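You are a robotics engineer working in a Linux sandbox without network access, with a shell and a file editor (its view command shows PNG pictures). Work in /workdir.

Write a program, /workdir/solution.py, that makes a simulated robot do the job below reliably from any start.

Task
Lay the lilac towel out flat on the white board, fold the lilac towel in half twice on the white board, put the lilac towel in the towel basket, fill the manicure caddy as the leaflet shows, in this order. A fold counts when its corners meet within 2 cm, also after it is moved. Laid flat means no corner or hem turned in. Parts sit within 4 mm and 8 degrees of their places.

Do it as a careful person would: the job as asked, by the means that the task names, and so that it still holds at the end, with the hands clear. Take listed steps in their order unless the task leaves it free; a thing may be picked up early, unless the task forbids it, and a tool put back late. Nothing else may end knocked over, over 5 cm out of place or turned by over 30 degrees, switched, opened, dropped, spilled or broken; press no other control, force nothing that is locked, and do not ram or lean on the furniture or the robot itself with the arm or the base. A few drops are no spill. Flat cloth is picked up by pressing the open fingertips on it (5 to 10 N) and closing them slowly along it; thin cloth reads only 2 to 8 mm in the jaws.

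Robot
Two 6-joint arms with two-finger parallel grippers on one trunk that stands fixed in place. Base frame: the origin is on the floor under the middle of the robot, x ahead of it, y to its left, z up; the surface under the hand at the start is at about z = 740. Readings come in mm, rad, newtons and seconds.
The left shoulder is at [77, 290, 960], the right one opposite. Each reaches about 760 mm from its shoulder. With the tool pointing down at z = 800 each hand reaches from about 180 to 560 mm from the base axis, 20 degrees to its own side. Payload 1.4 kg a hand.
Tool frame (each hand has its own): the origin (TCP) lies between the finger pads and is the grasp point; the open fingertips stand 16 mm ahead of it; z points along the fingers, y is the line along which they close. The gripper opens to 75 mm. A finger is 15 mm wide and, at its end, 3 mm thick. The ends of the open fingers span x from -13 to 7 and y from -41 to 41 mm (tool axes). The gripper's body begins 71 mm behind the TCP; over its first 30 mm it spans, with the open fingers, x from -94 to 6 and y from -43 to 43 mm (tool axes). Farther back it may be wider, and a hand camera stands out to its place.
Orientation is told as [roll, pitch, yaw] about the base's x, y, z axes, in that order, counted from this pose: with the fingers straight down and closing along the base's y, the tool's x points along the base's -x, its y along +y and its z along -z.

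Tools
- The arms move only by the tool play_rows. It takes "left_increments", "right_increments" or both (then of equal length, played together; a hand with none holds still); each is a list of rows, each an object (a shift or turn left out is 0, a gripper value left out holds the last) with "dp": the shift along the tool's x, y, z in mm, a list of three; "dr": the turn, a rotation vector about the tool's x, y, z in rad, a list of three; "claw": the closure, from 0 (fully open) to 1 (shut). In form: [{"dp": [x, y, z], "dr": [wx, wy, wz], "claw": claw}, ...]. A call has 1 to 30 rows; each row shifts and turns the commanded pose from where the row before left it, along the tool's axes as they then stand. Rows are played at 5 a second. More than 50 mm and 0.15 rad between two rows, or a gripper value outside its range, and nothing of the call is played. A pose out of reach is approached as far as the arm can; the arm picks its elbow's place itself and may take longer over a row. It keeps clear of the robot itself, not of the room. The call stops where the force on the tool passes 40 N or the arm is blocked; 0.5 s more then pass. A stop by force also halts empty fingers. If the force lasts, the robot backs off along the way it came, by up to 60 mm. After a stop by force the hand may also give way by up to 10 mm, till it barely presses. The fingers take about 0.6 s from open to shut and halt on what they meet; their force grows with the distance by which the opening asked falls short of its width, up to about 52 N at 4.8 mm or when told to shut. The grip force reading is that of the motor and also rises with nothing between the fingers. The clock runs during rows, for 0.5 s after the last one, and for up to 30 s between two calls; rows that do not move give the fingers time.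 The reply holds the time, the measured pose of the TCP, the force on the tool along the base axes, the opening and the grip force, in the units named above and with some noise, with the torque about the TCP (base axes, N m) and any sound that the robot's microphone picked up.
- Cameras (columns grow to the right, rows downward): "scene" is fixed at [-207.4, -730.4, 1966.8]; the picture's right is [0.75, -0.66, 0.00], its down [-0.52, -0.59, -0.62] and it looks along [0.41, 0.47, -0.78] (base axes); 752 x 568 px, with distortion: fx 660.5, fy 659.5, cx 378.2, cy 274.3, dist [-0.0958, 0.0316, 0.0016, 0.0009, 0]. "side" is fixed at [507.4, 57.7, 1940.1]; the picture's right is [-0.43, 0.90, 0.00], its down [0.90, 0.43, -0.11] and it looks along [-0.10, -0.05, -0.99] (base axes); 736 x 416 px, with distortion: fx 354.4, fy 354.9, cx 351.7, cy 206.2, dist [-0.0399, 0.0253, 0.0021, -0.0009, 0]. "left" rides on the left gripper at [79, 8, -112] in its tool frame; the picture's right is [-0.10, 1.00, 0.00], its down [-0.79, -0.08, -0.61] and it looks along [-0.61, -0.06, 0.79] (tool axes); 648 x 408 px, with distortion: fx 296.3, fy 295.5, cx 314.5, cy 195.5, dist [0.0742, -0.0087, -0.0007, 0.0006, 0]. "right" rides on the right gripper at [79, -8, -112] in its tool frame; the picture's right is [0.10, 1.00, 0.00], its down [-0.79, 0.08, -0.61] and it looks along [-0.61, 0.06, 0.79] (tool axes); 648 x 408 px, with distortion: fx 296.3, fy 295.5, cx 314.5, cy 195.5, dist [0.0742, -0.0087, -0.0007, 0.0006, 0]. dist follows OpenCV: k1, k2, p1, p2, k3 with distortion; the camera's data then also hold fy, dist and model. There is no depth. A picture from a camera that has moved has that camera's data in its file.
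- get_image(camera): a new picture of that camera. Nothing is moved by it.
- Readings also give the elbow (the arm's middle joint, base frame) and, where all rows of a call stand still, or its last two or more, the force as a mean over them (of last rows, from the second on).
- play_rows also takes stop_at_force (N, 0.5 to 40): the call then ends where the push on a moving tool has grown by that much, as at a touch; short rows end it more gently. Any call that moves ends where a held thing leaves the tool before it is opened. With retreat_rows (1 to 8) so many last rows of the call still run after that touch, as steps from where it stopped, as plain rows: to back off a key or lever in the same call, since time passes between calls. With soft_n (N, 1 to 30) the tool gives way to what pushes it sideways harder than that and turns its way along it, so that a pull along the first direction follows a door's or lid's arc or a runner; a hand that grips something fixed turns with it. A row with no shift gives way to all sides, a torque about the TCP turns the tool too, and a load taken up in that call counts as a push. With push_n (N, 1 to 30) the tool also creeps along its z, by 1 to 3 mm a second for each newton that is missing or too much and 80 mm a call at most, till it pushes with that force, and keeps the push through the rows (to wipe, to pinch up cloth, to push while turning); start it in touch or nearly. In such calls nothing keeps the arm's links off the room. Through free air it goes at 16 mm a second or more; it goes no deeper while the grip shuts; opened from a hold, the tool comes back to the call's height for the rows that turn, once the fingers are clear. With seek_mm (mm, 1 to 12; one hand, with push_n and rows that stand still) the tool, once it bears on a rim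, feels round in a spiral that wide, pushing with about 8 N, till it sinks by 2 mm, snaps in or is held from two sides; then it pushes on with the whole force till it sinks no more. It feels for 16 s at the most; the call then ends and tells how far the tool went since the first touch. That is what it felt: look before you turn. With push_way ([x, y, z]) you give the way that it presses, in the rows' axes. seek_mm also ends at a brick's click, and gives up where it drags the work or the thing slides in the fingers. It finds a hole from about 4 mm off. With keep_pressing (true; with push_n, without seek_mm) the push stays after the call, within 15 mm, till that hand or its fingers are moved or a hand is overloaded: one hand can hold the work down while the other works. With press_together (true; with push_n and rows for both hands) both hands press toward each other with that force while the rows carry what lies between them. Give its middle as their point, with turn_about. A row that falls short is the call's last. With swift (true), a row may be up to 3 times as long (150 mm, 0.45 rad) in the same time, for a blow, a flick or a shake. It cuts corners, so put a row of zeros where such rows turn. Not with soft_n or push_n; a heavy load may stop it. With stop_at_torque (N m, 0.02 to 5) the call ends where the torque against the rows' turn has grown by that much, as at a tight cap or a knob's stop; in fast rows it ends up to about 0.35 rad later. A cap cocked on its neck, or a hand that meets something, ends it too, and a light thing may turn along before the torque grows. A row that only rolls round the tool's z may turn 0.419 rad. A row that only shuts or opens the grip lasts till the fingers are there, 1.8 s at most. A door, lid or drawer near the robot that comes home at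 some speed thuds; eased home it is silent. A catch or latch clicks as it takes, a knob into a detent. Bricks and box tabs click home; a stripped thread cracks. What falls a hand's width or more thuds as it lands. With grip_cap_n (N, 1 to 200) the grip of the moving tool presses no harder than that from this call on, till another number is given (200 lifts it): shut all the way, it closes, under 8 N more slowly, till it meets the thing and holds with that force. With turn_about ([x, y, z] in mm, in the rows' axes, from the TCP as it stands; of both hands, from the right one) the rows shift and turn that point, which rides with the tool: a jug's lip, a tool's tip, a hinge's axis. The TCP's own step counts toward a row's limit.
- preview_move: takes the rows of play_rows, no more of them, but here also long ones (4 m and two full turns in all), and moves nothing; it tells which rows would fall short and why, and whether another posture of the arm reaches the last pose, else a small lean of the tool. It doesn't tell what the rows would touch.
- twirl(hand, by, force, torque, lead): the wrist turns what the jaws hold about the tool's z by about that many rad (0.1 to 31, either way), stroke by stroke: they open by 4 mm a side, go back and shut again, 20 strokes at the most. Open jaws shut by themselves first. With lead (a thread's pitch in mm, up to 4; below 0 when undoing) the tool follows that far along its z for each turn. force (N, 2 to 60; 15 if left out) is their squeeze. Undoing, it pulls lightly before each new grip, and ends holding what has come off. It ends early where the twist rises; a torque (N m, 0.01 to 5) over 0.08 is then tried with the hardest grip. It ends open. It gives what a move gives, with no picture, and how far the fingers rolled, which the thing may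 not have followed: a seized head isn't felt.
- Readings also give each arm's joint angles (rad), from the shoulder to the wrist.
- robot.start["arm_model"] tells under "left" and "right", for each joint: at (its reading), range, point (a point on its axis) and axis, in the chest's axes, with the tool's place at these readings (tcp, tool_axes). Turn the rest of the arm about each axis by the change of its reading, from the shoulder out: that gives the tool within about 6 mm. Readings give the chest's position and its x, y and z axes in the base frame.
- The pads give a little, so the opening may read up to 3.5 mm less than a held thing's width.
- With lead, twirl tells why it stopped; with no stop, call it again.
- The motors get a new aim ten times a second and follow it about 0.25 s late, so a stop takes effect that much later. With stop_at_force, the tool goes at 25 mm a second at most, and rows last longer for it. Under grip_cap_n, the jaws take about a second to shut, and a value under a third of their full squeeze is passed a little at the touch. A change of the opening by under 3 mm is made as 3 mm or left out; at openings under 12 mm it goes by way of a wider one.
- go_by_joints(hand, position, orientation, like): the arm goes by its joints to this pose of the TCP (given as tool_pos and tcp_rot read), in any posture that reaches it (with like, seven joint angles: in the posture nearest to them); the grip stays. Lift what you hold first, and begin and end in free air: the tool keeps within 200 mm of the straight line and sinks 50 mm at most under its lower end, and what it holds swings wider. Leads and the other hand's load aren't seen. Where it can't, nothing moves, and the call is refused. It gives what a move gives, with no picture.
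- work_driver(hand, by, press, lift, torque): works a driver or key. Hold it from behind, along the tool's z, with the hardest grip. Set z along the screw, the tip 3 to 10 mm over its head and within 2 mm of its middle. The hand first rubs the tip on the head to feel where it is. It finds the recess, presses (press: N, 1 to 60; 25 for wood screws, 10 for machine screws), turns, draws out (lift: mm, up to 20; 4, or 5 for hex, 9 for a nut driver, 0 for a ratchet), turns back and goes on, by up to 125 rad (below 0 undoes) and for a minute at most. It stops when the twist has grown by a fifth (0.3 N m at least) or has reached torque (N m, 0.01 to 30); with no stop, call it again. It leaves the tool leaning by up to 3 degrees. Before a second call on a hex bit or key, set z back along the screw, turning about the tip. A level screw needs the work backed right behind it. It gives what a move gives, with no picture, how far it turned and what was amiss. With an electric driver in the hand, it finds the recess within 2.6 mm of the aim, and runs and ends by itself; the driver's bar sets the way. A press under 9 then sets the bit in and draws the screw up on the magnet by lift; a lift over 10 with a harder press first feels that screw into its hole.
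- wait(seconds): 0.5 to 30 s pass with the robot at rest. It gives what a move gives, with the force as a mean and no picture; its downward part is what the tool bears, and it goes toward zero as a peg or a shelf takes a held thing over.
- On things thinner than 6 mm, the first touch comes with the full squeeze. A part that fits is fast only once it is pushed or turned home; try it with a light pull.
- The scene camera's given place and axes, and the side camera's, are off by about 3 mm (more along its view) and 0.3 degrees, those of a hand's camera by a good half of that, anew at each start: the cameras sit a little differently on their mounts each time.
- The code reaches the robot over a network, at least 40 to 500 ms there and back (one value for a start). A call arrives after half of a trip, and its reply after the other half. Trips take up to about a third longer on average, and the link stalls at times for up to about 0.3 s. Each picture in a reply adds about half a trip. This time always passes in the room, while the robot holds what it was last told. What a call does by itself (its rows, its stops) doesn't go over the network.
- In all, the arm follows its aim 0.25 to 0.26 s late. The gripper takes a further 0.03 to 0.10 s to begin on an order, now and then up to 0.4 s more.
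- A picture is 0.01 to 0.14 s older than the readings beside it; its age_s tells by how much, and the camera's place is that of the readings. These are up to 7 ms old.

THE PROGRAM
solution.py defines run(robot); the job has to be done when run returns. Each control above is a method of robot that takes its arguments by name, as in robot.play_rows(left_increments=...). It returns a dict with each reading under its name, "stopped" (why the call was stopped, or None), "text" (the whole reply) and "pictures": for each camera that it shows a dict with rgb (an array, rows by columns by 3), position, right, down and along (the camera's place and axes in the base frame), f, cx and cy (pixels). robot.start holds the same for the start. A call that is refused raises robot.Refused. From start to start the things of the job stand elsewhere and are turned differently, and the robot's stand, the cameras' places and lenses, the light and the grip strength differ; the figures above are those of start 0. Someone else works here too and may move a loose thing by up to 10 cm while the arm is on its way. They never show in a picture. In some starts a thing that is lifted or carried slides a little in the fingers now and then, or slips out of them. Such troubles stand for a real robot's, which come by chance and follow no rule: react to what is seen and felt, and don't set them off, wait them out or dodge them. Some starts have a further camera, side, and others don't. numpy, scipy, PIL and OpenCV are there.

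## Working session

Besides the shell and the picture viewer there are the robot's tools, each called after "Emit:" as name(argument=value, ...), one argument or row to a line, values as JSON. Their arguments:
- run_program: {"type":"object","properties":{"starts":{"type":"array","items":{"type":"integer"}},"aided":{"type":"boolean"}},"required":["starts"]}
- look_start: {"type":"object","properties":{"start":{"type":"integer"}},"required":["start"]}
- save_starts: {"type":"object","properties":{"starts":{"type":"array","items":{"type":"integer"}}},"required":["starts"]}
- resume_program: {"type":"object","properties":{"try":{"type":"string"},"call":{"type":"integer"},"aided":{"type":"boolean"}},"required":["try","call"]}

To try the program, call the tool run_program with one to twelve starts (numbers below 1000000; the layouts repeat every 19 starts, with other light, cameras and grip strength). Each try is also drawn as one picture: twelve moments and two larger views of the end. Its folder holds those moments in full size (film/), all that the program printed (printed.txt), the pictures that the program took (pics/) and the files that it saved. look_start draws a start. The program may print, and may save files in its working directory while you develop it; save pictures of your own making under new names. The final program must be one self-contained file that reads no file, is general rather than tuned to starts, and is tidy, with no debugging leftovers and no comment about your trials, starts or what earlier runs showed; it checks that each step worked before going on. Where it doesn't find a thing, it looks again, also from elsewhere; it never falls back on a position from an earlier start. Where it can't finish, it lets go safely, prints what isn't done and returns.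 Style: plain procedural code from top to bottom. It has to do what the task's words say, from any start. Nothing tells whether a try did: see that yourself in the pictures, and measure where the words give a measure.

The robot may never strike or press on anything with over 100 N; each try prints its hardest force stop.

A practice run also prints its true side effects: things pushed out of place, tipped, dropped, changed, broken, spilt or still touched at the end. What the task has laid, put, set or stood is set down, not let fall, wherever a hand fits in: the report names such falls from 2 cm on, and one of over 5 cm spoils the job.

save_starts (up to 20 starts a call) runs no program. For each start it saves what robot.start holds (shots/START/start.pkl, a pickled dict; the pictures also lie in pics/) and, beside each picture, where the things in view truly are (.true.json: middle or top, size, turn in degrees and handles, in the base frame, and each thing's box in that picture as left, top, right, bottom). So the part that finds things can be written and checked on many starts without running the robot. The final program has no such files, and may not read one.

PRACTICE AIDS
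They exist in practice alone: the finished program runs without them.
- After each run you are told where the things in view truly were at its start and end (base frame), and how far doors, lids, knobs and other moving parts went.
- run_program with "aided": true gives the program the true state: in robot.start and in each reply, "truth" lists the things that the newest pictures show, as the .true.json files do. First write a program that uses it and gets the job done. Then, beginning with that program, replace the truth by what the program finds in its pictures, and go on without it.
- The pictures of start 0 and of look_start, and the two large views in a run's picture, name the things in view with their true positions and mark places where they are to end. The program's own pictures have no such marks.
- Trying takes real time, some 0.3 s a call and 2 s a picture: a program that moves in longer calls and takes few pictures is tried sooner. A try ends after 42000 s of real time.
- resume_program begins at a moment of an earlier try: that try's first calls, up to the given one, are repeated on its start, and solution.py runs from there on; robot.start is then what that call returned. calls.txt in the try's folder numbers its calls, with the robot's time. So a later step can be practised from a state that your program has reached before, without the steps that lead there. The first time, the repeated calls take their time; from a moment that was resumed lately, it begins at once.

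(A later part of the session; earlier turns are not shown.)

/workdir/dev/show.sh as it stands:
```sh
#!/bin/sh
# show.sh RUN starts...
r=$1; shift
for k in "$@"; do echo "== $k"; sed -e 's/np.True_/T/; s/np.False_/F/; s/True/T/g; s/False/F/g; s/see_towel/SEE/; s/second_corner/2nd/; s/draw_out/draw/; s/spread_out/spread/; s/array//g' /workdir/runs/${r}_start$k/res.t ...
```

```bash
cd /workdir; sh dev/show.sh 015 76 77 79 80 82 83
```

```text
== 76
SEE #0-3 0 (open 0.31 area 0.34,[0.19@2:67])
pinch #3-10 6 (T,[r w2.6 c2[5,5,47] 0.19 d45])
2nd left #12-14 31 None
SEE #17-20 41 (open 0.45 area 0.48,[0.10@2:31,0.13@3:37,0.14@0:2])
pinch #20-28 48 (T,[l w3.8 c0[4,3,15] 0.45 d45])
2nd right #31-33 82 0.84@1:2
pinch #33-40 86 (T,[r w5.8 c1[5,-3,15] 0.84 d45])
spread #40-48 100 (span 316,[l w3.5 c0[0,5,16],r w5.8 c1[3,0,15]])
SEE #50-53 130 (open 0.97 area 1.00,[0.82@2:0,0.63@1:7,0.24@0:46,0.78@3:2])
shape_of #53-53 138 (None,{size: 1.1,bent: 1.3,off: 0.9},[[102,178,3],[106,-176,3],[-169,-176,3],[-139,189,5]])
pinch #53-62 138 (T,[l w5.8 c3[20,-5,17] 0.78 d39,r w4.2 c2[23,4,13] 0.82 d39])
spread #62-68 154 (span 341,[l w5.4 c3[16,-7,17],r w3.8 c2[21,1,12]])
SEE #70-73 177 (open 1.0 area 1.03,[0.86@1:1,0.99@2:8,0.85@3:6,0.63@0:5])
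shape_of #73-73 185 (0,{},[[-153,177,3],[-150,-187,4],[126,-184,10],[115,182,8]])
pinch #73-82 185 (T,[l w5.8 c0[22,-9,15] 1.00 d39,r w3.8 c1[-12,-1,16] 1.00 d39])
fold_forward #73-92 185 (T,pairs [5,5,12,12] spread 372 (3d 372),[[33,172,10],[43,-189,13],[46,-185,7],[28,183,3]])
SEE #92-95 219 (open 0.52 area 0.53,[0.87@1:135,0.83@2:7,0.59@3:10,0.68@3:127])
shape_of #95-95 228 (1,{},[[33,172,10],[43,-189,13],[46,-185,7],[28,183,3]])
pinch #95-103 228 (T,[l w8.0 c3[-33,12,25] 1.00 d55])
fold_across #95-116 228 (T,pairs [5,5,5,11] spread 16 (3d 26),[[58,-135,19],[52,-137,8],[54,-132,3],[60,-123,27]])
SEE #116-119 271 (open 0.27 area 0.30,[0.58@3:180])
shape_of #119-119 278 (2,{},[[58,-135,19],[52,-137,8],[54,-132,3],[60,-123,27]])
move 1 inset 22.0
pinch #119-126 278 (T,[r w8.0 c1[0,-5,13] 1.00 d50])
put_away #119-131 278 (T,pairs [7,7,11,19] spread 21 (3d 33),[[-8,-142,33],[-13,-137,11],[-20,-129,17],[-2,-121,38]])
SEE #131-133 310 (open 0.26 area 0.27,[0.47@3:180])
shape_of #133-133 313 (2,{},[[-8,-142,33],[-13,-137,11],[-20,-129,17],[-2,-121,38]])
move 2 inset 37.0
pinch #133-140 313 (T,[r w10.2 c2[-5,-5,9] 1.00 d50])
put_away #133-145 313 (T,pairs [9,9,14,19] spread 23 (3d 34),[[-20,-131,25],[-28,-128,4],[-36,-116,12],[-13,-113,32]])
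SEE #145-147 349 (open 0.26 area 0.27,[0.72@3:183,0.48@2:208])
shape_of #147-147 353 (2,{},[[-20,-131,25],[-28,-128,4],[-36,-116,12],[-13,-113,32]])
move 3 inset 22.0
pinch #149-156 356 (T,[r w8.6 c3[-15,1,2] 1.00 d50])
put_away #147-161 353 (T,pairs [6,6,23,108] spread 136 (3d 136),[[-126,-369,9],[-131,-366,3],[-28,-457,6],[-106,-382,25]])
in_basket #161-163 392 (F,(([179.4,223.4]),([122.6,107.4])),pairs [6,6,23,108] spread 136 (3d 136),[754,748,751,770])
SEE #163-171 395 (open 0.29 area 0.31,[0.20@2:2,0.23@3:211])
shape_of #171-173 416 (None,{area: 14.7,size: 12.5,bent: 4.3,off: 2.1},[[-126,-369,9],[-131,-366,3],[-28,-457,6],[-106,-382,25]])
cloth stopped GiveUp(the towel is out of reach)
== 77
SEE #0-3 0 (open 0.31 area 0.34,[0.26@2:66])
pinch #3-11 7 (T,[r w2.8 c2[-5,-2,46] 0.26 d45])
2nd left #13-15 34 None
SEE #18-24 44 (open 0.42 area 0.41,[0.24@2:36,0.65@0:1])
pinch #24-31 58 (T,[l w3.7 c0[2,0,13] 0.65 d45])
2nd right #33-35 83 0.45@2:1
pinch #35-43 86 (T,[r w3.5 c2[2,2,17] 0.45 d45])
spread #43-52 103 (span 429,[l w3.5 c0[-3,4,12],r w3.2 c2[0,0,16]])
2nd right #54-56 132 0.59@1:20
pinch #56-64 135 (T,[r w6.0 c1[21,2,14] 0.59 d39])
spread #64-71 150 (span 332,[l w3.5 c0[5,-3,11],r w5.8 c1[18,2,11]])
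SEE #73-76 181 (open 0.99 area 1.00,[0.80@2:2,0.88@1:5,0.76@3:5])
shape_of #76-76 188 (None,{bent: 1.4},[[133,172,23],[128,-177,7],[-149,-175,3],[-125,188,9]])
pinch #76-85 188 (T,[l w4.1 c3[14,-1,14] 0.76 d39,r w5.8 c2[17,0,-7] 0.80 d39])
spread #85-91 204 (span 339,[l w3.9 c3[10,0,12],r w3.5 c2[13,0,-11]])
SEE #93-96 227 (open 1.0 area 1.02,[0.91@1:1,0.94@2:3,0.73@3:4,0.46@0:11])
shape_of #96-96 235 (0,{},[[-142,181,3],[-145,-186,3],[129,-183,6],[133,173,3]])
pinch #96-105 235 (T,[l w5.8 c0[20,-3,15] 1.00 d39,r w4.1 c1[17,2,14] 1.00 d39])
fold_forward #96-117 235 (T,pairs [3,3,9,9] spread 364 (3d 364),[[117,169,12],[114,-184,14],[113,-187,5],[113,177,3]])
SEE #117-120 271 (open 0.52 area 0.54,[0.76@2:135,0.33@1:12,0.93@3:14,0.35@3:132])
shape_of #120-120 278 (1,{},[[117,169,12],[114,-184,14],[113,-187,5],[113,177,3]])
pinch #120-128 278 (T,[l w7.6 c0[-43,2,-10] 1.00 d55])
fold_across #120-141 278 (T,pairs [3,3,8,11] spread 19 (3d 21),[[110,-138,19],[117,-126,9],[116,-129,4],[114,-119,23]])
SEE #141-144 327 (open 0.27 area 0.32,[0.92@3:190])
shape_of #144-146 334 (2,{},[[110,-138,19],[117,-126,9],[116,-129,4],[114,-119,23]])
move 1 inset 37.0
pinch #146-154 339 (T,[r w8.1 c3[-25,0,-10] 1.00 d50])
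put_away #146-159 339 (T,pairs [6,6,8,10] spread 18 (3d 27),[[69,-136,20],[73,-126,6],[67,-126,3],[79,-120,27]])
SEE #159-161 375 (open 0.25 area 0.28,[0.81@3:183])
shape_of #161-163 378 (None,{area: 15.9,size: 9.5},[[69,-136,20],[73,-126,6],[67,-126,3],[79,-120,27]])
pinch #163-171 383 (T,[l w3.0 c3[-103,-56,66] 0.81 d45])
2nd right #173-175 414 0.45@1:3
pinch #175-183 417 (T,[r w3.9 c1[-1,1,16] 0.45 d45])
spread #183-191 433 (span 348,[l w2.8 c3[80,-51,2],r w3.9 c1[-2,-2,13]])
cloth stopped Late()
== 79
SEE #0-3 0 (open 0.31 area 0.33,[0.31@2:67])
pinch #3-10 6 (T,[r w3.0 c2[-3,-2,40] 0.31 d45])
2nd left #12-14 32 0.45@0:1
pinch #14-21 35 (T,[l w2.8 c0[-6,-3,5] 0.45 d45])
spread #21-29 49 (span 373,[l w2.6 c0[-10,-2,2],r w2.8 c2[27,-56,5]])
2nd right #31-33 74 0.70@1:20
pinch #33-40 78 (T,[r w6.0 c1[20,3,10] 0.70 d39])
spread #40-46 91 (span 343,[l w2.4 c0[-9,-2,3],r w5.8 c1[19,2,10]])
SEE #48-51 113 (open 0.9 area 0.90,[0.89@2:1,0.91@3:4])
shape_of #51-51 121 (None,{area: 2.4,size: 1.6,off: 0.9},[[65,178,29],[62,-184,14],[-156,-185,3],[-152,180,10]])
pinch #51-60 121 (T,[l w6.2 c3[17,-6,11] 0.91 d39,r w5.2 c2[23,3,13] 0.89 d39])
spread #60-66 137 (span 341,[l w4.6 c3[15,-6,9],r w5.2 c2[21,3,11]])
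SEE #68-71 164 (open 0.93 area 0.96,[0.62@1:18,0.95@2:3,0.80@3:5,0.19@0:22])
shape_of #71-71 172 (None,{area: 1.2,size: 1.2},[[-116,183,3],[-121,-183,3],[120,-184,6],[117,182,3]])
pinch #71-80 172 (T,[l w6.8 c0[8,-3,19] 0.19 d45,r w6.0 c1[12,2,18] 0.62 d39])
spread #80-86 189 (span 339,[l w6.0 c0[4,-3,18],r w6.0 c1[10,4,17]])
SEE #88-91 212 (open 0.88 area 0.89,[0.90@2:0,0.82@3:0])
pinch #91-99 220 (T,[l w5.8 c3[20,-7,18] 0.82 d39,r w5.6 c2[18,4,13] 0.90 d39])
spread #99-105 234 (span 343,[l w5.6 c3[19,-12,13],r w5.6 c2[18,4,12]])
SEE #107-110 256 (open 1.0 area 1.03,[0.87@1:2,0.91@2:5,0.84@3:3,0.87@0:4])
shape_of #110-110 264 (0,{},[[-153,182,3],[-156,-183,3],[120,-183,9],[118,184,3]])
pinch #110-118 264 (T,[l w5.2 c0[20,-8,16] 1.00 d39,r w5.6 c1[-9,-1,17] 1.00 d39])
fold_forward #110-130 264 (T,pairs [4,4,14,14] spread 371 (3d 371),[[4,170,15],[0,-188,14],[2,-185,5],[0,183,3]])
SEE #130-133 304 (open 0.52 area 0.53,[0.86@1:136,0.77@2:6,0.98@3:12,0.80@3:128])
shape_of #133-133 313 (1,{},[[4,170,15],[0,-188,14],[2,-185,5],[0,183,3]])
pinch #133-141 313 (T,[l w6.8 c3[-28,16,33] 1.00 d55])
fold_across #133-154 313 (T,pairs [3,3,3,11] spread 17 (3d 21),[[3,-148,16],[0,-137,9],[1,-134,3],[2,-131,24]])
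SEE #154-157 361 (open 0.27 area 0.29,[0.85@3:183])
shape_of #157-157 368 (2,{},[[3,-148,16],[0,-137,9],[1,-134,3],[2,-131,24]])
move 1 inset 37.0
pinch #159-166 371 (T,[r w6.8 c3[-21,2,-15] 1.00 d50])
put_away #157-171 368 (T,pairs [11,11,11,106] spread 117 (3d 117),[[-134,-382,8],[-125,-375,3],[-43,-456,4],[-123,-386,18]])
in_basket #171-173 406 (F,(([176. ,199.8]),([122.6, 88.7])),pairs [11,11,11,106] spread 117 (3d 117),[753,748,749,763])
SEE #173-181 410 (open 0.27 area 0.28,[0.24@2:100,0.23@2:204,0.56@1:109])
shape_of #181-183 432 (None,{area: 14.9,size: 11.0,skew: 0.9,bent: 2.8,off: 2.1},[[-134,-382,8],[-125,-375,3],[-43,-456,4],[-123,-386,18]])
cloth stopped GiveUp(the towel is out of reach)
== 80
SEE #0-3 0 (open 0.31 area 0.37,[0.11@2:70])
pinch #3-10 6 (T,[r w2.3 c2[-1,2,44] 0.11 d45])
2nd left #12-14 33 None
SEE #17-20 42 (open 0.47 area 0.49,[0.11@2:38,0.26@0:80])
pinch #20-28 48 (T,[l w5.1 c0[60,-7,10] 0.45 d45])
2nd right #30-32 77 0.73@2:0
pinch #32-39 80 (T,[r w2.7 c2[2,0,8] 0.73 d45])
spread #39-48 95 (span 401,[l w4.3 c0[53,-3,10],r w2.7 c2[0,4,4]])
2nd right #50-52 125 0.26@1:2
pinch #52-60 129 (T,[r w7.4 c1[-3,2,8] 0.26 d45])
spread #60-67 145 (span 249,[l w4.3 c0[46,-2,5],r w4.7 c1[-7,-2,4]])
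SEE #69-72 175 (open 0.77 area 0.77,[0.80@2:3,0.37@3:8])
pinch #72-80 184 (T,[l w3.5 c3[3,-1,-12] 0.37 d39,r w3.9 c2[16,1,14] 0.80 d39])
spread #80-86 200 (span 343,[l w3.5 c3[1,-1,-13],r w3.9 c2[15,-1,13]])
SEE #88-91 223 (open 1.0 area 1.03,[0.64@1:3,0.70@2:4,0.45@3:7,0.39@0:4])
shape_of #91-91 231 (0,{off: 0.9},[[-117,182,3],[-110,-180,5],[163,-181,7],[158,181,3]])
pinch #91-100 231 (T,[l w5.9 c0[-10,1,19] 1.00 d39,r w5.9 c1[18,2,12] 1.00 d39])
fold_forward #91-111 231 (T,pairs [0,0,13,13] spread 365 (3d 365),[[136,174,18],[143,-180,13],[143,-180,4],[131,186,3]])
SEE #111-114 272 (open 0.52 area 0.54,[0.48@1:10,0.73@3:16,0.26@3:126])
shape_of #114-114 279 (1,{},[[136,174,18],[143,-180,13],[143,-180,4],[131,186,3]])
pinch #114-122 279 (T,[l w7.0 c3[-32,10,19] 1.00 d55])
fold_across #114-135 279 (T,pairs [1,1,6,11] spread 17 (3d 30),[[141,-180,13],[145,-176,9],[144,-175,3],[143,-164,31]])
SEE #135-138 329 (open 0.26 area 0.31,[0.93@3:180])
shape_of #138-138 335 (2,{},[[141,-180,13],[145,-176,9],[144,-175,3],[143,-164,31]])
move 1 inset 22.0
pinch #138-146 335 (T,[r w8.6 c0[-12,-6,9] 1.00 d50])
put_away #138-151 335 (T,pairs [11,11,14,15] spread 29 (3d 34),[[77,-152,22],[91,-148,7],[105,-142,4],[90,-137,33]])
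SEE #151-153 372 (open 0.26 area 0.28,[0.59@3:195,0.38@3:228])
shape_of #153-156 375 (None,{area: 15.7,size: 9.2,blunt: 1.2},[[77,-152,22],[91,-148,7],[105,-142,4],[90,-137,33]])
pinch #156-158 382 (F,[l w51.5 c3[-86,-129,107] 0.59 d45])
lay_back #158-158 386 
SEE #158-161 386 (open 0.26 area 0.28,[0.42@3:197,0.41@3:227])
pinch #161-169 393 (T,[l w8.2 c3[49,-153,27] 0.41 d45])
2nd right #171-173 422 None
SEE #176-179 433 (open 0.33 area 0.39,[0.23@3:246])
pinch #179-187 438 (T,[l w3.9 c2[0,-3,8] 0.45 d45])
2nd right #191-193 476 0.07@0:17
pinch #193-201 480 (T,[r w2.7 c0[8,1,-17] 0.07 d45])
spread #201-210 497 (span 294,[l w3.1 c2[-3,0,4],r w2.3 c0[6,-2,-20]])
cloth stopped Late()
== 82
SEE #0-3 0 (open 0.31 area 0.36,[0.12@2:68])
pinch #3-10 6 (T,[r w2.6 c2[-1,5,47] 0.12 d45])
2nd left #12-14 30 None
SEE #17-20 39 (open 0.43 area 0.42,[0.18@2:37,0.31@3:3,0.82@0:2])
pinch #20-29 46 (T,[l w4.1 c0[18,2,17] 0.82 d39,r w4.1 c3[22,-4,12] 0.31 d39])
spread #29-36 61 (span 246,[l w4.1 c0[19,-3,13],r w4.1 c3[21,-4,9]])
SEE #38-50 86 (open 1.0 area 1.03,[0.97@2:2,0.18@3:4,0.40@1:2])
shape_of #50-50 120 (None,{size: 5.0,off: 1.4},[[237,160,16],[-120,150,4],[-108,-128,3],[254,-106,-2]])
pinch #50-58 120 (T,[l w2.6 c1[6,-1,3] 0.40 d39,r w4.1 c2[16,3,3] 0.97 d39])
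spread #58-65 134 (span 262,[l w2.6 c1[2,-2,-1],r w4.1 c2[10,3,0]])
SEE #67-70 159 (open 0.99 area 1.04,[0.77@3:0,0.43@2:7,0.64@0:4])
shape_of #70-70 167 (None,{size: 5.0,bent: 1.9,off: 1.5},[[-111,152,4],[241,164,23],[263,-109,6],[-98,-122,10]])
pinch #70-79 167 (T,[l w4.1 c0[16,-3,5] 0.64 d39,r w2.6 c3[8,2,-8] 0.77 d39])
spread #79-86 182 (span 252,[l w4.1 c0[16,-4,5],r w2.6 c3[2,1,-11]])
SEE #88-91 206 (open 0.99 area 1.03,[0.95@2:1,0.87@3:3,0.61@1:1])
shape_of #91-91 215 (None,{size: 4.7,bent: 1.0,off: 1.4},[[237,162,15],[-117,158,3],[-109,-121,3],[253,-107,-1]])
pinch #91-100 215 (T,[l w5.5 c1[22,-2,18] 0.61 d39,r w4.1 c2[17,2,3] 0.95 d39])
spread #100-107 230 (span 253,[l w5.5 c1[17,-4,14],r w3.7 c2[12,2,1]])
SEE #109-115 260 (open 0.94 area 0.98,[0.15@3:23,0.86@2:3,0.31@1:30,0.28@0:16])
shape_of #115-115 275 (None,{size: 5.1,off: 1.5},[[-72,162,3],[242,166,24],[255,-109,0],[-68,-116,3]])
pinch #115-122 275 (T,[l w6.3 c0[19,-4,16] 0.28 d45])
2nd right #125-127 304 None
SEE #130-133 314 (open 0.51 area 0.52,[0.56@2:3,0.10@3:123])
pinch #133-142 319 (T,[l w4.1 c3[-99,-21,43] 0.10 d45,r w2.6 c2[3,0,13] 0.56 d45])
spread #142-150 336 (span 354,[l w4.1 c0[105,-99,11],r w2.6 c2[3,5,11]])
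SEE #152-155 365 (open 0.69 area 0.71,[0.75@3:2,0.10@0:134,0.41@0:6])
pinch #155-164 372 (T,[l w4.1 c3[21,-2,18] 0.75 d39,r w3.0 c2[6,-7,15] 0.55 d45])
spread #164-170 386 (span 330,[l w4.1 c3[19,-2,16],r w3.0 c2[-7,-13,10]])
SEE #172-175 411 (open 0.82 area 0.85,[0.81@1:0,0.53@0:6])
pinch #175-184 420 (T,[l w6.7 c0[16,-7,5] 0.53 d39,r w5.5 c1[19,3,14] 0.81 d39])
spread #184-190 435 (span 343,[l w4.1 c0[18,-4,11],r w5.5 c1[16,1,12]])
cloth stopped Late()
== 83
SEE #0-3 0 (open 0.31 area 0.36,[0.11@2:69])
pinch #3-11 7 (T,[r w3.8 c2[8,6,41] 0.11 d45])
2nd left #13-15 33 None
SEE #18-21 42 (open 0.44 area 0.44,[0.65@0:6,0.12@0:105])
pinch #21-29 48 (T,[l w2.9 c0[0,3,7] 0.65 d45])
2nd right #31-33 74 0.07@1:29
pinch #33-40 78 (T,[r w4.5 c1[6,1,38] 0.07 d45])
spread #40-46 91 (span 331,[l w2.6 c0[1,-1,6],r w4.5 c1[5,15,20]])
SEE #48-51 118 (open 1.0 area 1.01,[0.78@2:1,0.86@1:3,0.39@0:12,0.80@3:6])
shape_of #51-51 124 (None,{off: 1.1},[[110,165,6],[172,-180,3],[-97,-240,0],[-158,122,7]])
pinch #51-60 124 (T,[l w4.5 c3[12,-1,-1] 0.80 d39,r w5.8 c2[19,1,19] 0.78 d39])
spread #60-66 140 (span 348,[l w4.2 c3[9,-1,-2],r w5.4 c2[17,1,13]])
SEE #68-71 161 (open 0.99 area 1.03,[0.84@1:1,0.83@2:3,0.31@3:14,0.68@0:9])
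shape_of #71-71 168 (0,{},[[-157,184,3],[-153,-182,3],[122,-182,8],[117,181,5]])
pinch #71-80 168 (T,[l w5.8 c0[19,-3,15] 1.00 d39,r w4.8 c1[19,2,15] 1.00 d39])
fold_forward #71-90 168 (T,pairs [2,2,19,19] spread 367 (3d 367),[[64,165,11],[59,-183,14],[60,-185,6],[56,182,4]])
SEE #90-93 203 (open 0.53 area 0.53,[0.90@1:137,0.53@2:7,0.24@0:15,0.38@3:123])
shape_of #93-93 210 (1,{},[[64,165,11],[59,-183,14],[60,-185,6],[56,182,4]])
pinch #93-101 210 (T,[l w6.1 c3[-29,18,22] 1.00 d55])
fold_across #93-114 210 (T,pairs [1,1,6,10] spread 14 (3d 26),[[58,-157,15],[64,-158,9],[64,-159,3],[55,-147,25]])
SEE #114-117 251 (open 0.27 area 0.29,[0.49@3:184])
shape_of #117-117 257 (2,{},[[58,-157,15],[64,-158,9],[64,-159,3],[55,-147,25]])
move 1 inset 37.0
pinch #117-125 257 (T,[r w11.8 c3[-26,0,-20] 1.00 d50])
put_away #117-130 257 (T,pairs [2,2,8,13] spread 20 (3d 29),[[23,-156,17],[30,-162,9],[28,-162,3],[23,-143,25]])
SEE #130-132 289 (open 0.27 area 0.29,[0.61@3:180])
shape_of #132-134 292 (None,{area: 15.7,size: 8.7},[[23,-156,17],[30,-162,9],[28,-162,3],[23,-143,25]])
pinch #134-143 297 (T,[l w2.6 c3[-96,-61,57] 0.61 d45])
2nd right #145-147 328 0.18@0:98
pinch #147-155 331 (T,[r w6.4 c0[42,45,29] 0.18 d45])
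spread #155-162 346 (span 248,[l w2.6 c3[44,-9,6],r w6.1 c0[75,97,-25]])
SEE #164-167 371 (open 0.58 area 0.62,[0.86@1:1,0.55@0:160,0.89@2:2])
pinch #167-176 378 (T,[l w5.1 c2[21,-6,15] 0.89 d39,r w4.2 c1[10,-5,9] 0.86 d39])
spread #176-182 393 (span 247,[l w5.1 c2[19,-6,13],r w4.2 c1[7,-3,10]])
SEE #184-187 420 (open 1.0 area 1.01,[0.88@0:1,0.98@1:5,0.89@2:3,0.34@3:4])
shape_of #187-187 427 (None,{size: 4.3,off: 1.2},[[-151,-181,3],[211,-164,7],[206,106,4],[-156,97,3]])
pinch #187-196 427 (T,[l w4.8 c2[-33,27,38] 1.00 d39,r w3.8 c0[43,-25,10] 1.00 d39])
turn_round #196-197 442 (1.56,[[103,-174,10],[115,166,16],[-144,177,7],[-162,-170,3]])
cloth stopped Late()
```

```bash
cd /workdir/dev; python3 t41.py 015
```

```text
76 l edge-t0  -11 sweep  26 depth  37 drag   1 | flapz   1 | over  33 | aimed  28 result   5 | inset  22 ->  21 side  11  z 10
76 r edge-t0  -15 sweep  30 depth  45 drag  -1 | flapz   3 | over  34 | aimed  37 result  -3 | inset  18 ->  18 side  -4  z 13
76    2nd: edge-t0  -22 sweep  29 depth(top)  50 drag -10 | over top  47 3rd  59 | aimed  56 | inset  44 ->  52, target  46
77 l edge-t0   -9 sweep  27 depth  36 drag  -2 | flapz   0 | over  40 | aimed  36 result   4 | inset  22 ->  19 side   8  z 12
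77 r edge-t0  -12 sweep  27 depth  40 drag   0 | flapz  -0 | over  38 | aimed  37 result   1 | inset  20 ->  14 side   3  z 14
77    2nd: edge-t0  -20 sweep  32 depth(top)  51 drag  -6 | over top  47 3rd  66 | aimed  57 | inset  45 ->  47, target  49
79 l edge-t0  -13 sweep  26 depth  39 drag   0 | flapz  -0 | over  38 | aimed  33 result   4 | inset  21 ->  18 side  13  z 15
79 r edge-t0  -14 sweep  27 depth  41 drag  -3 | flapz   3 | over  38 | aimed  40 result  -2 | inset  16 ->  14 side  -3  z 14
79    2nd: edge-t0  -22 sweep  33 depth(top)  55 drag  -6 | over top  50 3rd  67 | aimed  53 | inset  47 ->  51, target  50
80 l edge-t0  -10 sweep  25 depth  35 drag   0 | flapz   1 | over  36 | aimed  32 result   5 | inset  19 ->  16 side  12  z 18
80 r edge-t0  -11 sweep  25 depth  36 drag  -1 | flapz   3 | over  39 | aimed  39 result   0 | inset  18 ->  16 side   0  z 13
80    2nd: edge-t0  -21 sweep  33 depth(top)  54 drag  -2 | over top  43 3rd  60 | aimed  54 | inset  43 ->  45, target  45
83 l edge-t0  -14 sweep  23 depth  37 drag  -4 | flapz   2 | over  42 | aimed  34 result   8 | inset  20 ->  14 side  17  z 11
83 r edge-t0   -9 sweep  23 depth  32 drag  -1 | flapz   0 | over  39 | aimed  40 result  -1 | inset  17 ->  13 side   2  z 14
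83    2nd: edge-t0  -20 sweep  32 depth(top)  52 drag  -8 | over top  43 3rd  53 | aimed  55 | inset  47 ->  47, target  56
84 l edge-t0  -15 sweep  28 depth  43 drag  -1 | flapz  25 | over  36 | aimed  32 result   4 | inset  17 ->  17 side   9  z  8
84 r edge-t0  -14 sweep  24 depth  38 drag   0 | flapz   0 | over  28 | aimed  30 result  -1 | inset  20 ->  12 side   5  z 13
84    2nd: edge-t0  -19 sweep  36 depth(top)  55 drag  -6 | over top  46 3rd  63 | aimed  55 | inset  45 ->  52, target  46
91 l edge-t0  -15 sweep  26 depth  41 drag  -3 | flapz   6 | over -13 | aimed  32 result -46 | inset  17 ->  19 side  10  z 21
91 r edge-t0  -16 sweep  28 depth  44 drag  -1 | flapz   2 | over  -7 | aimed  32 result -39 | inset  14 ->  16 side   1  z 33
93 l edge-t0  -11 sweep  31 depth  43 drag   0 | flapz   0 | over  42 | aimed  34 result   7 | inset  22 ->  15 side  11  z 12
93 r edge-t0  -12 sweep  26 depth  38 drag  -1 | flapz  -1 | over  37 | aimed  36 result   1 | inset  19 ->  15 side   1  z 14
93    2nd: edge-t0  -23 sweep  29 depth(top)  52 drag  -6 | over top  42 3rd  52 | aimed  54 | inset  45 ->  45, target  44
94 l edge-t0  -14 sweep  26 depth  39 drag  -2 | flapz   1 | over  41 | aimed  34 result   7 | inset  19 ->   8 side  22  z 16
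94 r edge-t0  -10 sweep  26 depth  36 drag  -4 | flapz  -0 | over  39 | aimed  39 result   0 | inset  18 ->  11 side   1  z 16
94    2nd: edge-t0  -20 sweep  34 depth(top)  54 drag  -8 | over top  48 3rd  51 | aimed  57 | inset  41 ->  43, target  47
```

```bash
cd /workdir; sh dev/show.sh 015 84 85 86 91 93 94 | cut -c1-135
```

```text
== 84
SEE #0-3 0 (open 0.31 area 0.35,[0.18@2:66])
pinch #3-10 6 (T,[r w3.2 c2[6,4,47] 0.18 d45])
2nd left #12-14 34 None
SEE #17-20 45 (open 0.44 area 0.45,[0.10@2:34,0.11@2:27,0.11@0:82,0.81@0:4])
pinch #20-28 51 (T,[l w2.8 c0[-1,-1,-3] 0.81 d45])
2nd right #30-32 80 0.48@1:17
pinch #32-39 84 (T,[r w4.0 c1[18,-4,10] 0.48 d39])
spread #39-45 100 (span 328,[l w2.5 c0[-3,-6,-3],r w4.0 c1[16,-3,9]])
SEE #47-50 124 (open 1.0 area 1.01,[0.70@2:2,0.89@1:0,0.94@0:3])
shape_of #50-50 131 (0,{off: 0.9},[[110,182,5],[113,-176,3],[-161,-180,4],[-160,186,7]])
pinch #50-58 131 (T,[l w3.8 c3[-5,-1,-7] 1.00 d39,r w5.0 c2[13,2,15] 1.00 d39])
fold_forward #50-70 131 (T,pairs [5,5,10,10] spread 363 (3d 363),[[45,182,4],[33,-181,3],[32,-176,13],[49,173,8]])
SEE #70-73 174 (open 0.51 area 0.52,[0.64@0:9,0.13@0:133])
shape_of #73-73 181 (1,{},[[45,182,4],[33,-181,3],[32,-176,13],[49,173,8]])
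pinch #73-81 181 (T,[l w8.2 c3[-45,9,5] 1.00 d55])
fold_across #73-94 181 (T,pairs [5,5,7,9] spread 17 (3d 20),[[42,-167,20],[35,-176,3],[36,-171,9],[38,-184,19]])
SEE #94-97 227 (open 0.27 area 0.29,[0.90@0:178])
shape_of #97-97 233 (2,{},[[42,-167,20],[35,-176,3],[36,-171,9],[38,-184,19]])
move 1 inset 22.0
pinch #97-104 233 (T,[r w8.2 c2[-11,-2,7] 1.00 d50])
put_away #97-110 233 (T,pairs [6,6,8,10] spread 16 (3d 21),[[-16,-139,22],[-26,-137,3],[-23,-142,9],[-27,-151,18]])
SEE #110-112 269 (open 0.25 area 0.26,[0.59@0:188,0.34@1:228])
shape_of #112-115 273 (None,{area: 15.8,size: 8.9,blunt: 1.0,turned: 1.0},[[-16,-139,22],[-26,-137,3],[-23,-142,9],[-27,-151,18]])
pinch #115-123 281 (T,[l w6.0 c0[-104,-71,51] 0.59 d45])
2nd right #125-127 309 None
SEE #130-133 325 (open 0.29 area 0.34,[0.87@0:191])
pinch #133-141 331 (T,[l w7.2 c2[-79,35,60] 0.45 d45])
2nd right #144-146 367 None
SEE #149-152 383 (open 0.26 area 0.28,[0.18@1:102,0.19@2:126])
pinch #152-161 390 (T,[l w8.8 c1[-9,60,53] 0.45 d45])
2nd right #164-166 430 None
cloth stopped Late()
== 85
SEE #0-3 0 (open 0.31 area 0.35,[0.14@2:65])
pinch #3-10 6 (T,[r w2.5 c2[-2,3,47] 0.14 d45])
2nd left #12-14 32 None
SEE #17-20 42 (open 0.47 area 0.45,[0.27@3:42,0.21@0:7])
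pinch #20-28 50 (T,[l w3.6 c0[-3,1,16] 0.45 d45])
2nd right #30-32 78 0.15@1:57
pinch #32-39 82 (T,[r w4.4 c1[11,1,41] 0.15 d45])
spread #39-46 98 (span 261,[l w3.6 c0[-1,3,17],r w4.2 c1[22,47,-13]])
SEE #48-54 123 (open 0.92 area 0.92,[0.29@2:1,0.70@1:5,0.43@0:17])
shape_of #54-54 137 (None,{area: 2.0,size: 1.9,bent: 2.1,off: 1.5},[[246,118,16],[261,-239,-2],[23,-248,2],[33,105,3]])
pinch #54-61 137 (T,[l w4.6 c3[16,1,11] 0.10 d45])
2nd right #64-66 169 None
SEE #69-72 180 (open 0.52 area 0.52,[0.11@3:28,0.16@2:1])
pinch #72-80 186 (T,[l w4.2 c1[19,-1,-2] 0.45 d45])
2nd right #82-84 221 0.76@3:1
pinch #84-91 225 (T,[r w5.5 c3[3,-2,16] 0.76 d45])
spread #91-102 240 (span 449,[l w2.7 c1[13,-1,-8],r w5.5 c3[-1,-1,11]])
2nd right #104-106 273 0.30@0:21
pinch #106-114 276 (T,[r w2.9 c0[-6,1,-11] 0.30 d39])
spread #114-120 292 (span 324,[l w2.7 c1[15,-4,-10],r w2.7 c0[-10,0,-13]])
SEE #122-125 316 (open 0.98 area 0.98,[0.81@3:4,0.81@0:2,0.68@1:1,0.45@2:8])
shape_of #125-125 323 (None,{size: 1.0,off: 1.2},[[177,-177,3],[223,163,-2],[-42,205,3],[-101,-157,3]])
pinch #125-134 323 (T,[l w5.7 c2[15,-1,13] 0.45 d39,r w5.2 c3[11,3,11] 0.81 d39])
spread #134-141 340 (span 361,[l w5.5 c2[9,-3,10],r w5.0 c3[10,2,8]])
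SEE #143-146 370 (open 1.0 area 1.03,[0.84@0:4,0.66@3:4,0.62@2:10,0.17@1:1])
shape_of #146-146 377 (None,{off: 1.0},[[-98,-181,3],[-98,184,3],[176,180,14],[178,-185,9]])
pinch #146-155 377 (T,[l w5.2 c0[4,-3,9] 0.84 d45])
2nd right #158-160 417 0.82@2:2
pinch #160-168 420 (T,[r w3.6 c2[7,-2,14] 0.82 d45])
spread #168-180 437 (span 448,[l w3.4 c0[-2,-1,5],r w2.7 c2[1,1,10]])
2nd right #182-184 476 0.23@1:2
pinch #184-192 479 (T,[r w5.7 c1[1,3,6] 0.23 d45])
spread #192-198 495 (span 315,[l w3.4 c0[-1,1,5],r w3.6 c1[-2,0,1]])
cloth stopped Late()
== 86
SEE #0-3 0 (open 0.32 area 0.33,[0.16@2:65])
pinch #3-11 6 (T,[r w4.2 c2[-8,4,52] 0.16 d45])
2nd left #13-15 34 None
SEE #18-21 46 (open 0.42 area 0.46,[])
pinch #21-28 53 (T,[r w8.0 c2[60,-31,34] 0.07 d45])
2nd left #30-32 80 None
SEE #35-38 95 (open 0.44 area 0.47,[0.82@2:2,0.33@0:25,0.40@1:3])
pinch #38-46 102 (T,[l w4.9 c1[-11,-1,2] 0.40 d45])
2nd right #49-51 139 0.45@3:5
pinch #51-59 143 (T,[r w5.2 c3[2,-2,0] 0.45 d45])
spread #59-70 160 (span 430,[l w2.4 c1[-24,2,-1],r w5.2 c3[-2,-4,0]])
2nd right #72-74 202 0.97@2:19
pinch #74-81 205 (T,[r w3.8 c2[21,4,14] 0.97 d39])
spread #81-88 221 (span 261,[l w2.4 c1[-20,-2,-2],r w3.8 c2[23,5,11]])
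SEE #90-104 253 (open 1.0 area 0.94,[0.92@0:29,0.64@3:96,0.54@2:150,0.87@1:107])
shape_of #104-104 295 (None,{area: 1.6,size: 0.9,off: 0.9},[[-114,180,3],[247,178,-2],[249,-94,-1],[-112,-97,8]])
pinch #104-113 295 (T,[l w4.9 c1[58,162,30] 1.00 d39,r w4.2 c3[66,-6,17] 1.00 d39])
turn_round #113-114 314 (-0.02,[[-128,138,19],[229,149,-2],[224,-59,14],[-99,-113,8]])
SEE #116-122 326 (open 0.92 area 0.87,[0.95@0:22,0.12@3:56,0.44@3:78,0.57@2:145,0.13@1:115])
pinch #122-130 345 (T,[l w3.8 c1[44,163,35] 1.00 d39,r w7.0 c3[31,27,37] 1.00 d39])
turn_round #130-131 362 (0.02,[[-134,141,17],[221,161,-2],[235,-89,24],[-100,-116,8]])
SEE #133-139 370 (open 0.93 area 0.89,[0.92@0:16,0.35@3:74,0.60@2:136,0.25@1:107])
pinch #139-148 389 (T,[l w3.8 c1[34,157,35] 1.00 d39,r w3.8 c3[29,17,36] 1.00 d39])
turn_round #148-149 408 (-0.02,[[-137,139,16],[220,154,-2],[214,-91,-2],[-101,-116,8]])
SEE #151-157 415 (open 0.92 area 0.87,[0.87@0:14,0.37@3:62,0.16@3:66,0.36@2:119,0.28@1:109])
pinch #157-165 433 (T,[l w3.8 c1[28,157,35] 1.00 d39,r w6.6 c3[20,17,38] 1.00 d39])
turn_round #165-166 451 (0.00,[[-135,135,24],[221,153,-2],[221,-91,-1],[-103,-115,8]])
cloth stopped Late()
== 91
SEE #0-3 0 (open 0.31 area 0.35,[0.14@2:67])
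pinch #3-11 6 (T,[r w2.5 c2[13,19,40] 0.14 d45])
2nd left #13-15 32 None
SEE #18-21 41 (open 0.39 area 0.43,[])
pinch #21-29 47 (T,[l w4.0 c0[38,1,3] 0.45 d45])
2nd right #31-33 74 0.06@2:106
pinch #33-40 78 (T,[r w6.3 c2[96,-7,23] 0.06 d45])
spread #40-47 91 (span 342,[l w3.2 c0[41,0,9],r w4.6 c2[92,20,-10]])
SEE #49-52 115 (open 0.63 area 0.64,[0.67@2:3,0.11@0:73,0.59@1:4])
pinch #52-60 121 (T,[l w6.7 c1[5,-1,5] 0.59 d45])
2nd right #63-65 155 0.10@3:34
pinch #65-73 158 (T,[r w6.7 c3[30,-3,-11] 0.10 d45])
spread #73-83 173 (span 414,[l w4.0 c1[6,5,5],r w6.5 c3[26,3,-12]])
2nd right #85-87 206 0.65@2:18
pinch #87-95 209 (T,[r w5.3 c2[19,4,11] 0.65 d39])
spread #95-101 224 (span 229,[l w4.0 c1[9,6,4],r w5.3 c2[21,3,8]])
SEE #103-106 252 (open 0.93 area 1.00,[0.49@3:3,0.53@2:7,0.89@0:2])
shape_of #106-106 261 (None,{size: 4.6,bent: 1.9,off: 1.1},[[-145,164,3],[117,106,8],[177,-142,7],[-186,-110,4]])
pinch #106-115 261 (T,[l w5.3 c0[38,23,10] 1.00 d39,r w4.8 c2[-37,-2,23] 1.00 d39])
turn_round #115-116 276 (-1.48,[[102,164,15],[122,-171,3],[-116,-168,25],[-164,175,4]])
SEE #118-121 286 (open 0.99 area 1.00,[0.92@2:3,0.33@1:12,0.87@0:1,0.73@3:2])
shape_of #121-121 294 (0,{off: 0.9},[[111,176,3],[122,-172,3],[-150,-182,3],[-164,175,4]])
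pinch #121-129 294 (T,[l w4.0 c3[17,0,12] 1.00 d39,r w5.1 c2[-9,-1,16] 1.00 d39])
fold_forward #121-141 294 (T,pairs [39,39,47,47] spread 363 (3d 364),[[-14,187,3],[2,-175,3],[-37,-176,33],[-59,175,21]])
SEE #141-144 332 (open 0.51 area 0.50,[0.60@2:92,0.33@0:2,0.56@3:74])
shape_of #144-146 340 (None,{area: 10.5,size: 7.9,bent: 1.3,off: 1.0},[[-14,187,3],[2,-175,3],[-37,-176,33],[-59,175,21]])
pinch #146-154 344 (T,[l w5.3 c0[44,87,51] 0.56 d39,r w6.1 c2[24,-92,39] 0.60 d39])
spread #154-160 358 (span 337,[l w5.3 c3[18,-29,22],r w6.1 c2[24,46,17]])
SEE #162-165 384 (open 0.52 area 0.55,[0.32@1:0,0.21@3:83,0.22@3:56])
pinch #165-173 391 (T,[r w5.3 c2[62,4,15] 0.55 d45])
2nd left #175-177 418 0.45@0:7
pinch #177-185 422 (T,[l w4.2 c0[8,0,11] 0.45 d45])
spread #185-192 436 (span 356,[l w4.2 c0[3,3,11],r w2.7 c2[84,-62,-20]])
cloth stopped Late()
== 93
SEE #0-3 0 (open 0.31 area 0.37,[0.10@2:68])
pinch #3-11 5 (T,[r w2.4 c2[6,3,46] 0.10 d45])
2nd left #13-15 32 None
SEE #18-24 41 (open 0.41 area 0.41,[0.16@2:38])
pinch #24-31 54 (T,[l w2.4 c0[-6,-1,4] 0.45 d45])
2nd right #34-36 88 0.89@2:1
pinch #36-43 91 (T,[r w2.7 c2[5,-2,13] 0.89 d45])
spread #43-56 106 (span 454,[l w2.4 c0[-10,-2,2],r w2.4 c2[9,-2,9]])
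2nd right #58-60 152 0.20@1:1
pinch #60-68 155 (T,[r w3.3 c1[-2,2,8] 0.20 d45])
spread #68-75 170 (span 337,[l w2.4 c0[-10,0,2],r w3.3 c1[-4,0,5]])
SEE #77-80 199 (open 1.0 area 1.03,[0.84@2:1,0.46@1:5,0.66@0:17,0.47@3:4])
shape_of #80-80 207 (0,{off: 0.9},[[123,188,10],[142,-171,6],[-132,-188,4],[-145,178,3]])
fold_forward #80-80 207 (F,pairs [268,268,274,274] spread 453 (3d 453),[[123,188,10],[142,-171,6],[-132,-188,4],[-145,178,3]])
pinch #80-89 207 (T,[l w5.4 c3[17,-3,15] 0.47 d39,r w4.8 c2[15,3,3] 0.84 d39])
spread #89-95 223 (span 345,[l w5.1 c3[14,-4,15],r w4.8 c2[12,1,1]])
SEE #97-100 251 (open 1.0 area 1.04,[0.69@1:0,0.70@2:5,0.74@3:8,0.82@0:2])
shape_of #100-100 258 (0,{},[[-129,184,3],[-123,-183,4],[150,-180,4],[147,185,9]])
pinch #100-109 258 (T,[l w5.7 c0[-14,3,19] 1.00 d39,r w5.7 c1[19,4,15] 1.00 d39])
fold_forward #100-121 258 (T,pairs [1,1,14,14] spread 366 (3d 366),[[142,170,12],[130,-184,14],[129,-185,3],[134,181,6]])
SEE #121-124 293 (open 0.53 area 0.54,[0.17@2:135,0.39@1:11,0.83@3:15,0.43@3:127])
shape_of #124-124 300 (1,{},[[142,170,12],[130,-184,14],[129,-185,3],[134,181,6]])
pinch #124-132 300 (T,[l w12.6 c3[-32,24,14] 1.00 d55])
fold_across #124-144 300 (T,pairs [2,2,2,10] spread 12 (3d 24),[[133,-177,17],[132,-179,9],[130,-179,3],[131,-167,24]])
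SEE #144-147 341 (open 0.26 area 0.31,[0.73@3:187])
shape_of #147-149 347 (2,{},[[133,-177,17],[132,-179,9],[130,-179,3],[131,-167,24]])
move 1 inset 37.0
pinch #151-159 356 (T,[r w8.7 c1[-17,-22,13] 1.00 d50])
put_away #149-164 352 (T,pairs [4,4,8,8] spread 16 (3d 26),[[-143,-404,20],[-146,-397,9],[-132,-406,3],[-134,-403,29]])
in_basket #164-166 395 (T,(([151.2,191.8]),([99.2,90.9])),pairs [4,4,8,8] spread 16 (3d 26),[765,754,748,774])
tend_towel #0-166 0 TOWEL DONE
== 94
SEE #0-3 0 (open 0.31 area 0.36,[0.20@2:67])
pinch #3-10 6 (T,[r w2.6 c2[10,-4,45] 0.20 d45])
2nd left #12-14 33 None
SEE #17-20 43 (open 0.48 area 0.49,[1.00@0:4])
pinch #20-28 49 (T,[l w3.1 c0[6,2,14] 1.00 d45])
2nd right #30-32 77 0.45@2:9
pinch #32-40 80 (T,[r w3.6 c2[-3,-5,22] 0.45 d45])
spread #40-51 97 (span 450,[l w3.1 c0[-2,-2,14],r w3.4 c2[-12,-13,20]])
2nd right #53-55 129 0.74@1:19
pinch #55-63 134 (T,[r w5.2 c1[20,5,13] 0.74 d39])
spread #63-69 150 (span 337,[l w3.1 c0[2,-4,14],r w5.2 c1[18,4,9]])
SEE #71-74 180 (open 1.0 area 1.01,[0.89@2:3,0.60@1:6,0.60@0:9,0.70@3:5])
shape_of #74-74 187 (0,{off: 0.9},[[107,172,4],[121,-183,6],[-153,-200,4],[-165,167,3]])
pinch #74-83 187 (T,[l w5.2 c3[16,-2,15] 1.00 d39,r w4.9 c2[18,2,15] 1.00 d39])
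fold_forward #74-95 187 (T,pairs [1,1,23,23] spread 365 (3d 365),[[36,173,3],[47,-192,4],[47,-191,16],[43,151,16]])
SEE #95-98 229 (open 0.52 area 0.53,[0.33@1:138,0.37@2:11,0.68@0:19,0.25@0:124])
shape_of #98-98 237 (1,{off: 0.9},[[36,173,3],[47,-192,4],[47,-191,16],[43,151,16]])
pinch #98-106 237 (T,[l w7.0 c0[-28,13,20] 1.00 d55])
fold_across #98-119 237 (T,pairs [2,2,5,8] spread 9 (3d 24),[[48,-136,25],[53,-145,3],[55,-144,9],[55,-139,14]])
SEE #119-122 281 (open 0.26 area 0.32,[0.46@0:194])
shape_of #122-124 288 (2,{},[[48,-136,25],[53,-145,3],[55,-144,9],[55,-139,14]])
move 1 inset 22.0
pinch #124-132 292 (T,[r w10.7 c0[-17,3,-12] 1.00 d50])
put_away #124-137 292 (T,pairs [2,2,6,6] spread 13 (3d 33),[[-5,-138,34],[4,-149,3],[2,-150,14],[-2,-144,22]])
SEE #137-139 329 (open 0.27 area 0.28,[0.26@0:193,0.18@0:212])
shape_of #139-141 333 (None,{area: 15.6,size: 9.6,blunt: 1.6,bent: 3.3},[[-5,-138,34],[4,-149,3],[2,-150,14],[-2,-144,22]])
pinch #141-149 338 (T,[l w7.8 c0[-116,-66,59] 0.26 d45])
2nd right #151-153 370 None
SEE #156-159 381 (open 0.26 area 0.31,[])
pinch #159-168 386 (T,[l w3.4 c0[-42,-13,22] 0.09 d45])
2nd right #172-174 433 None
cloth stopped Late()
```

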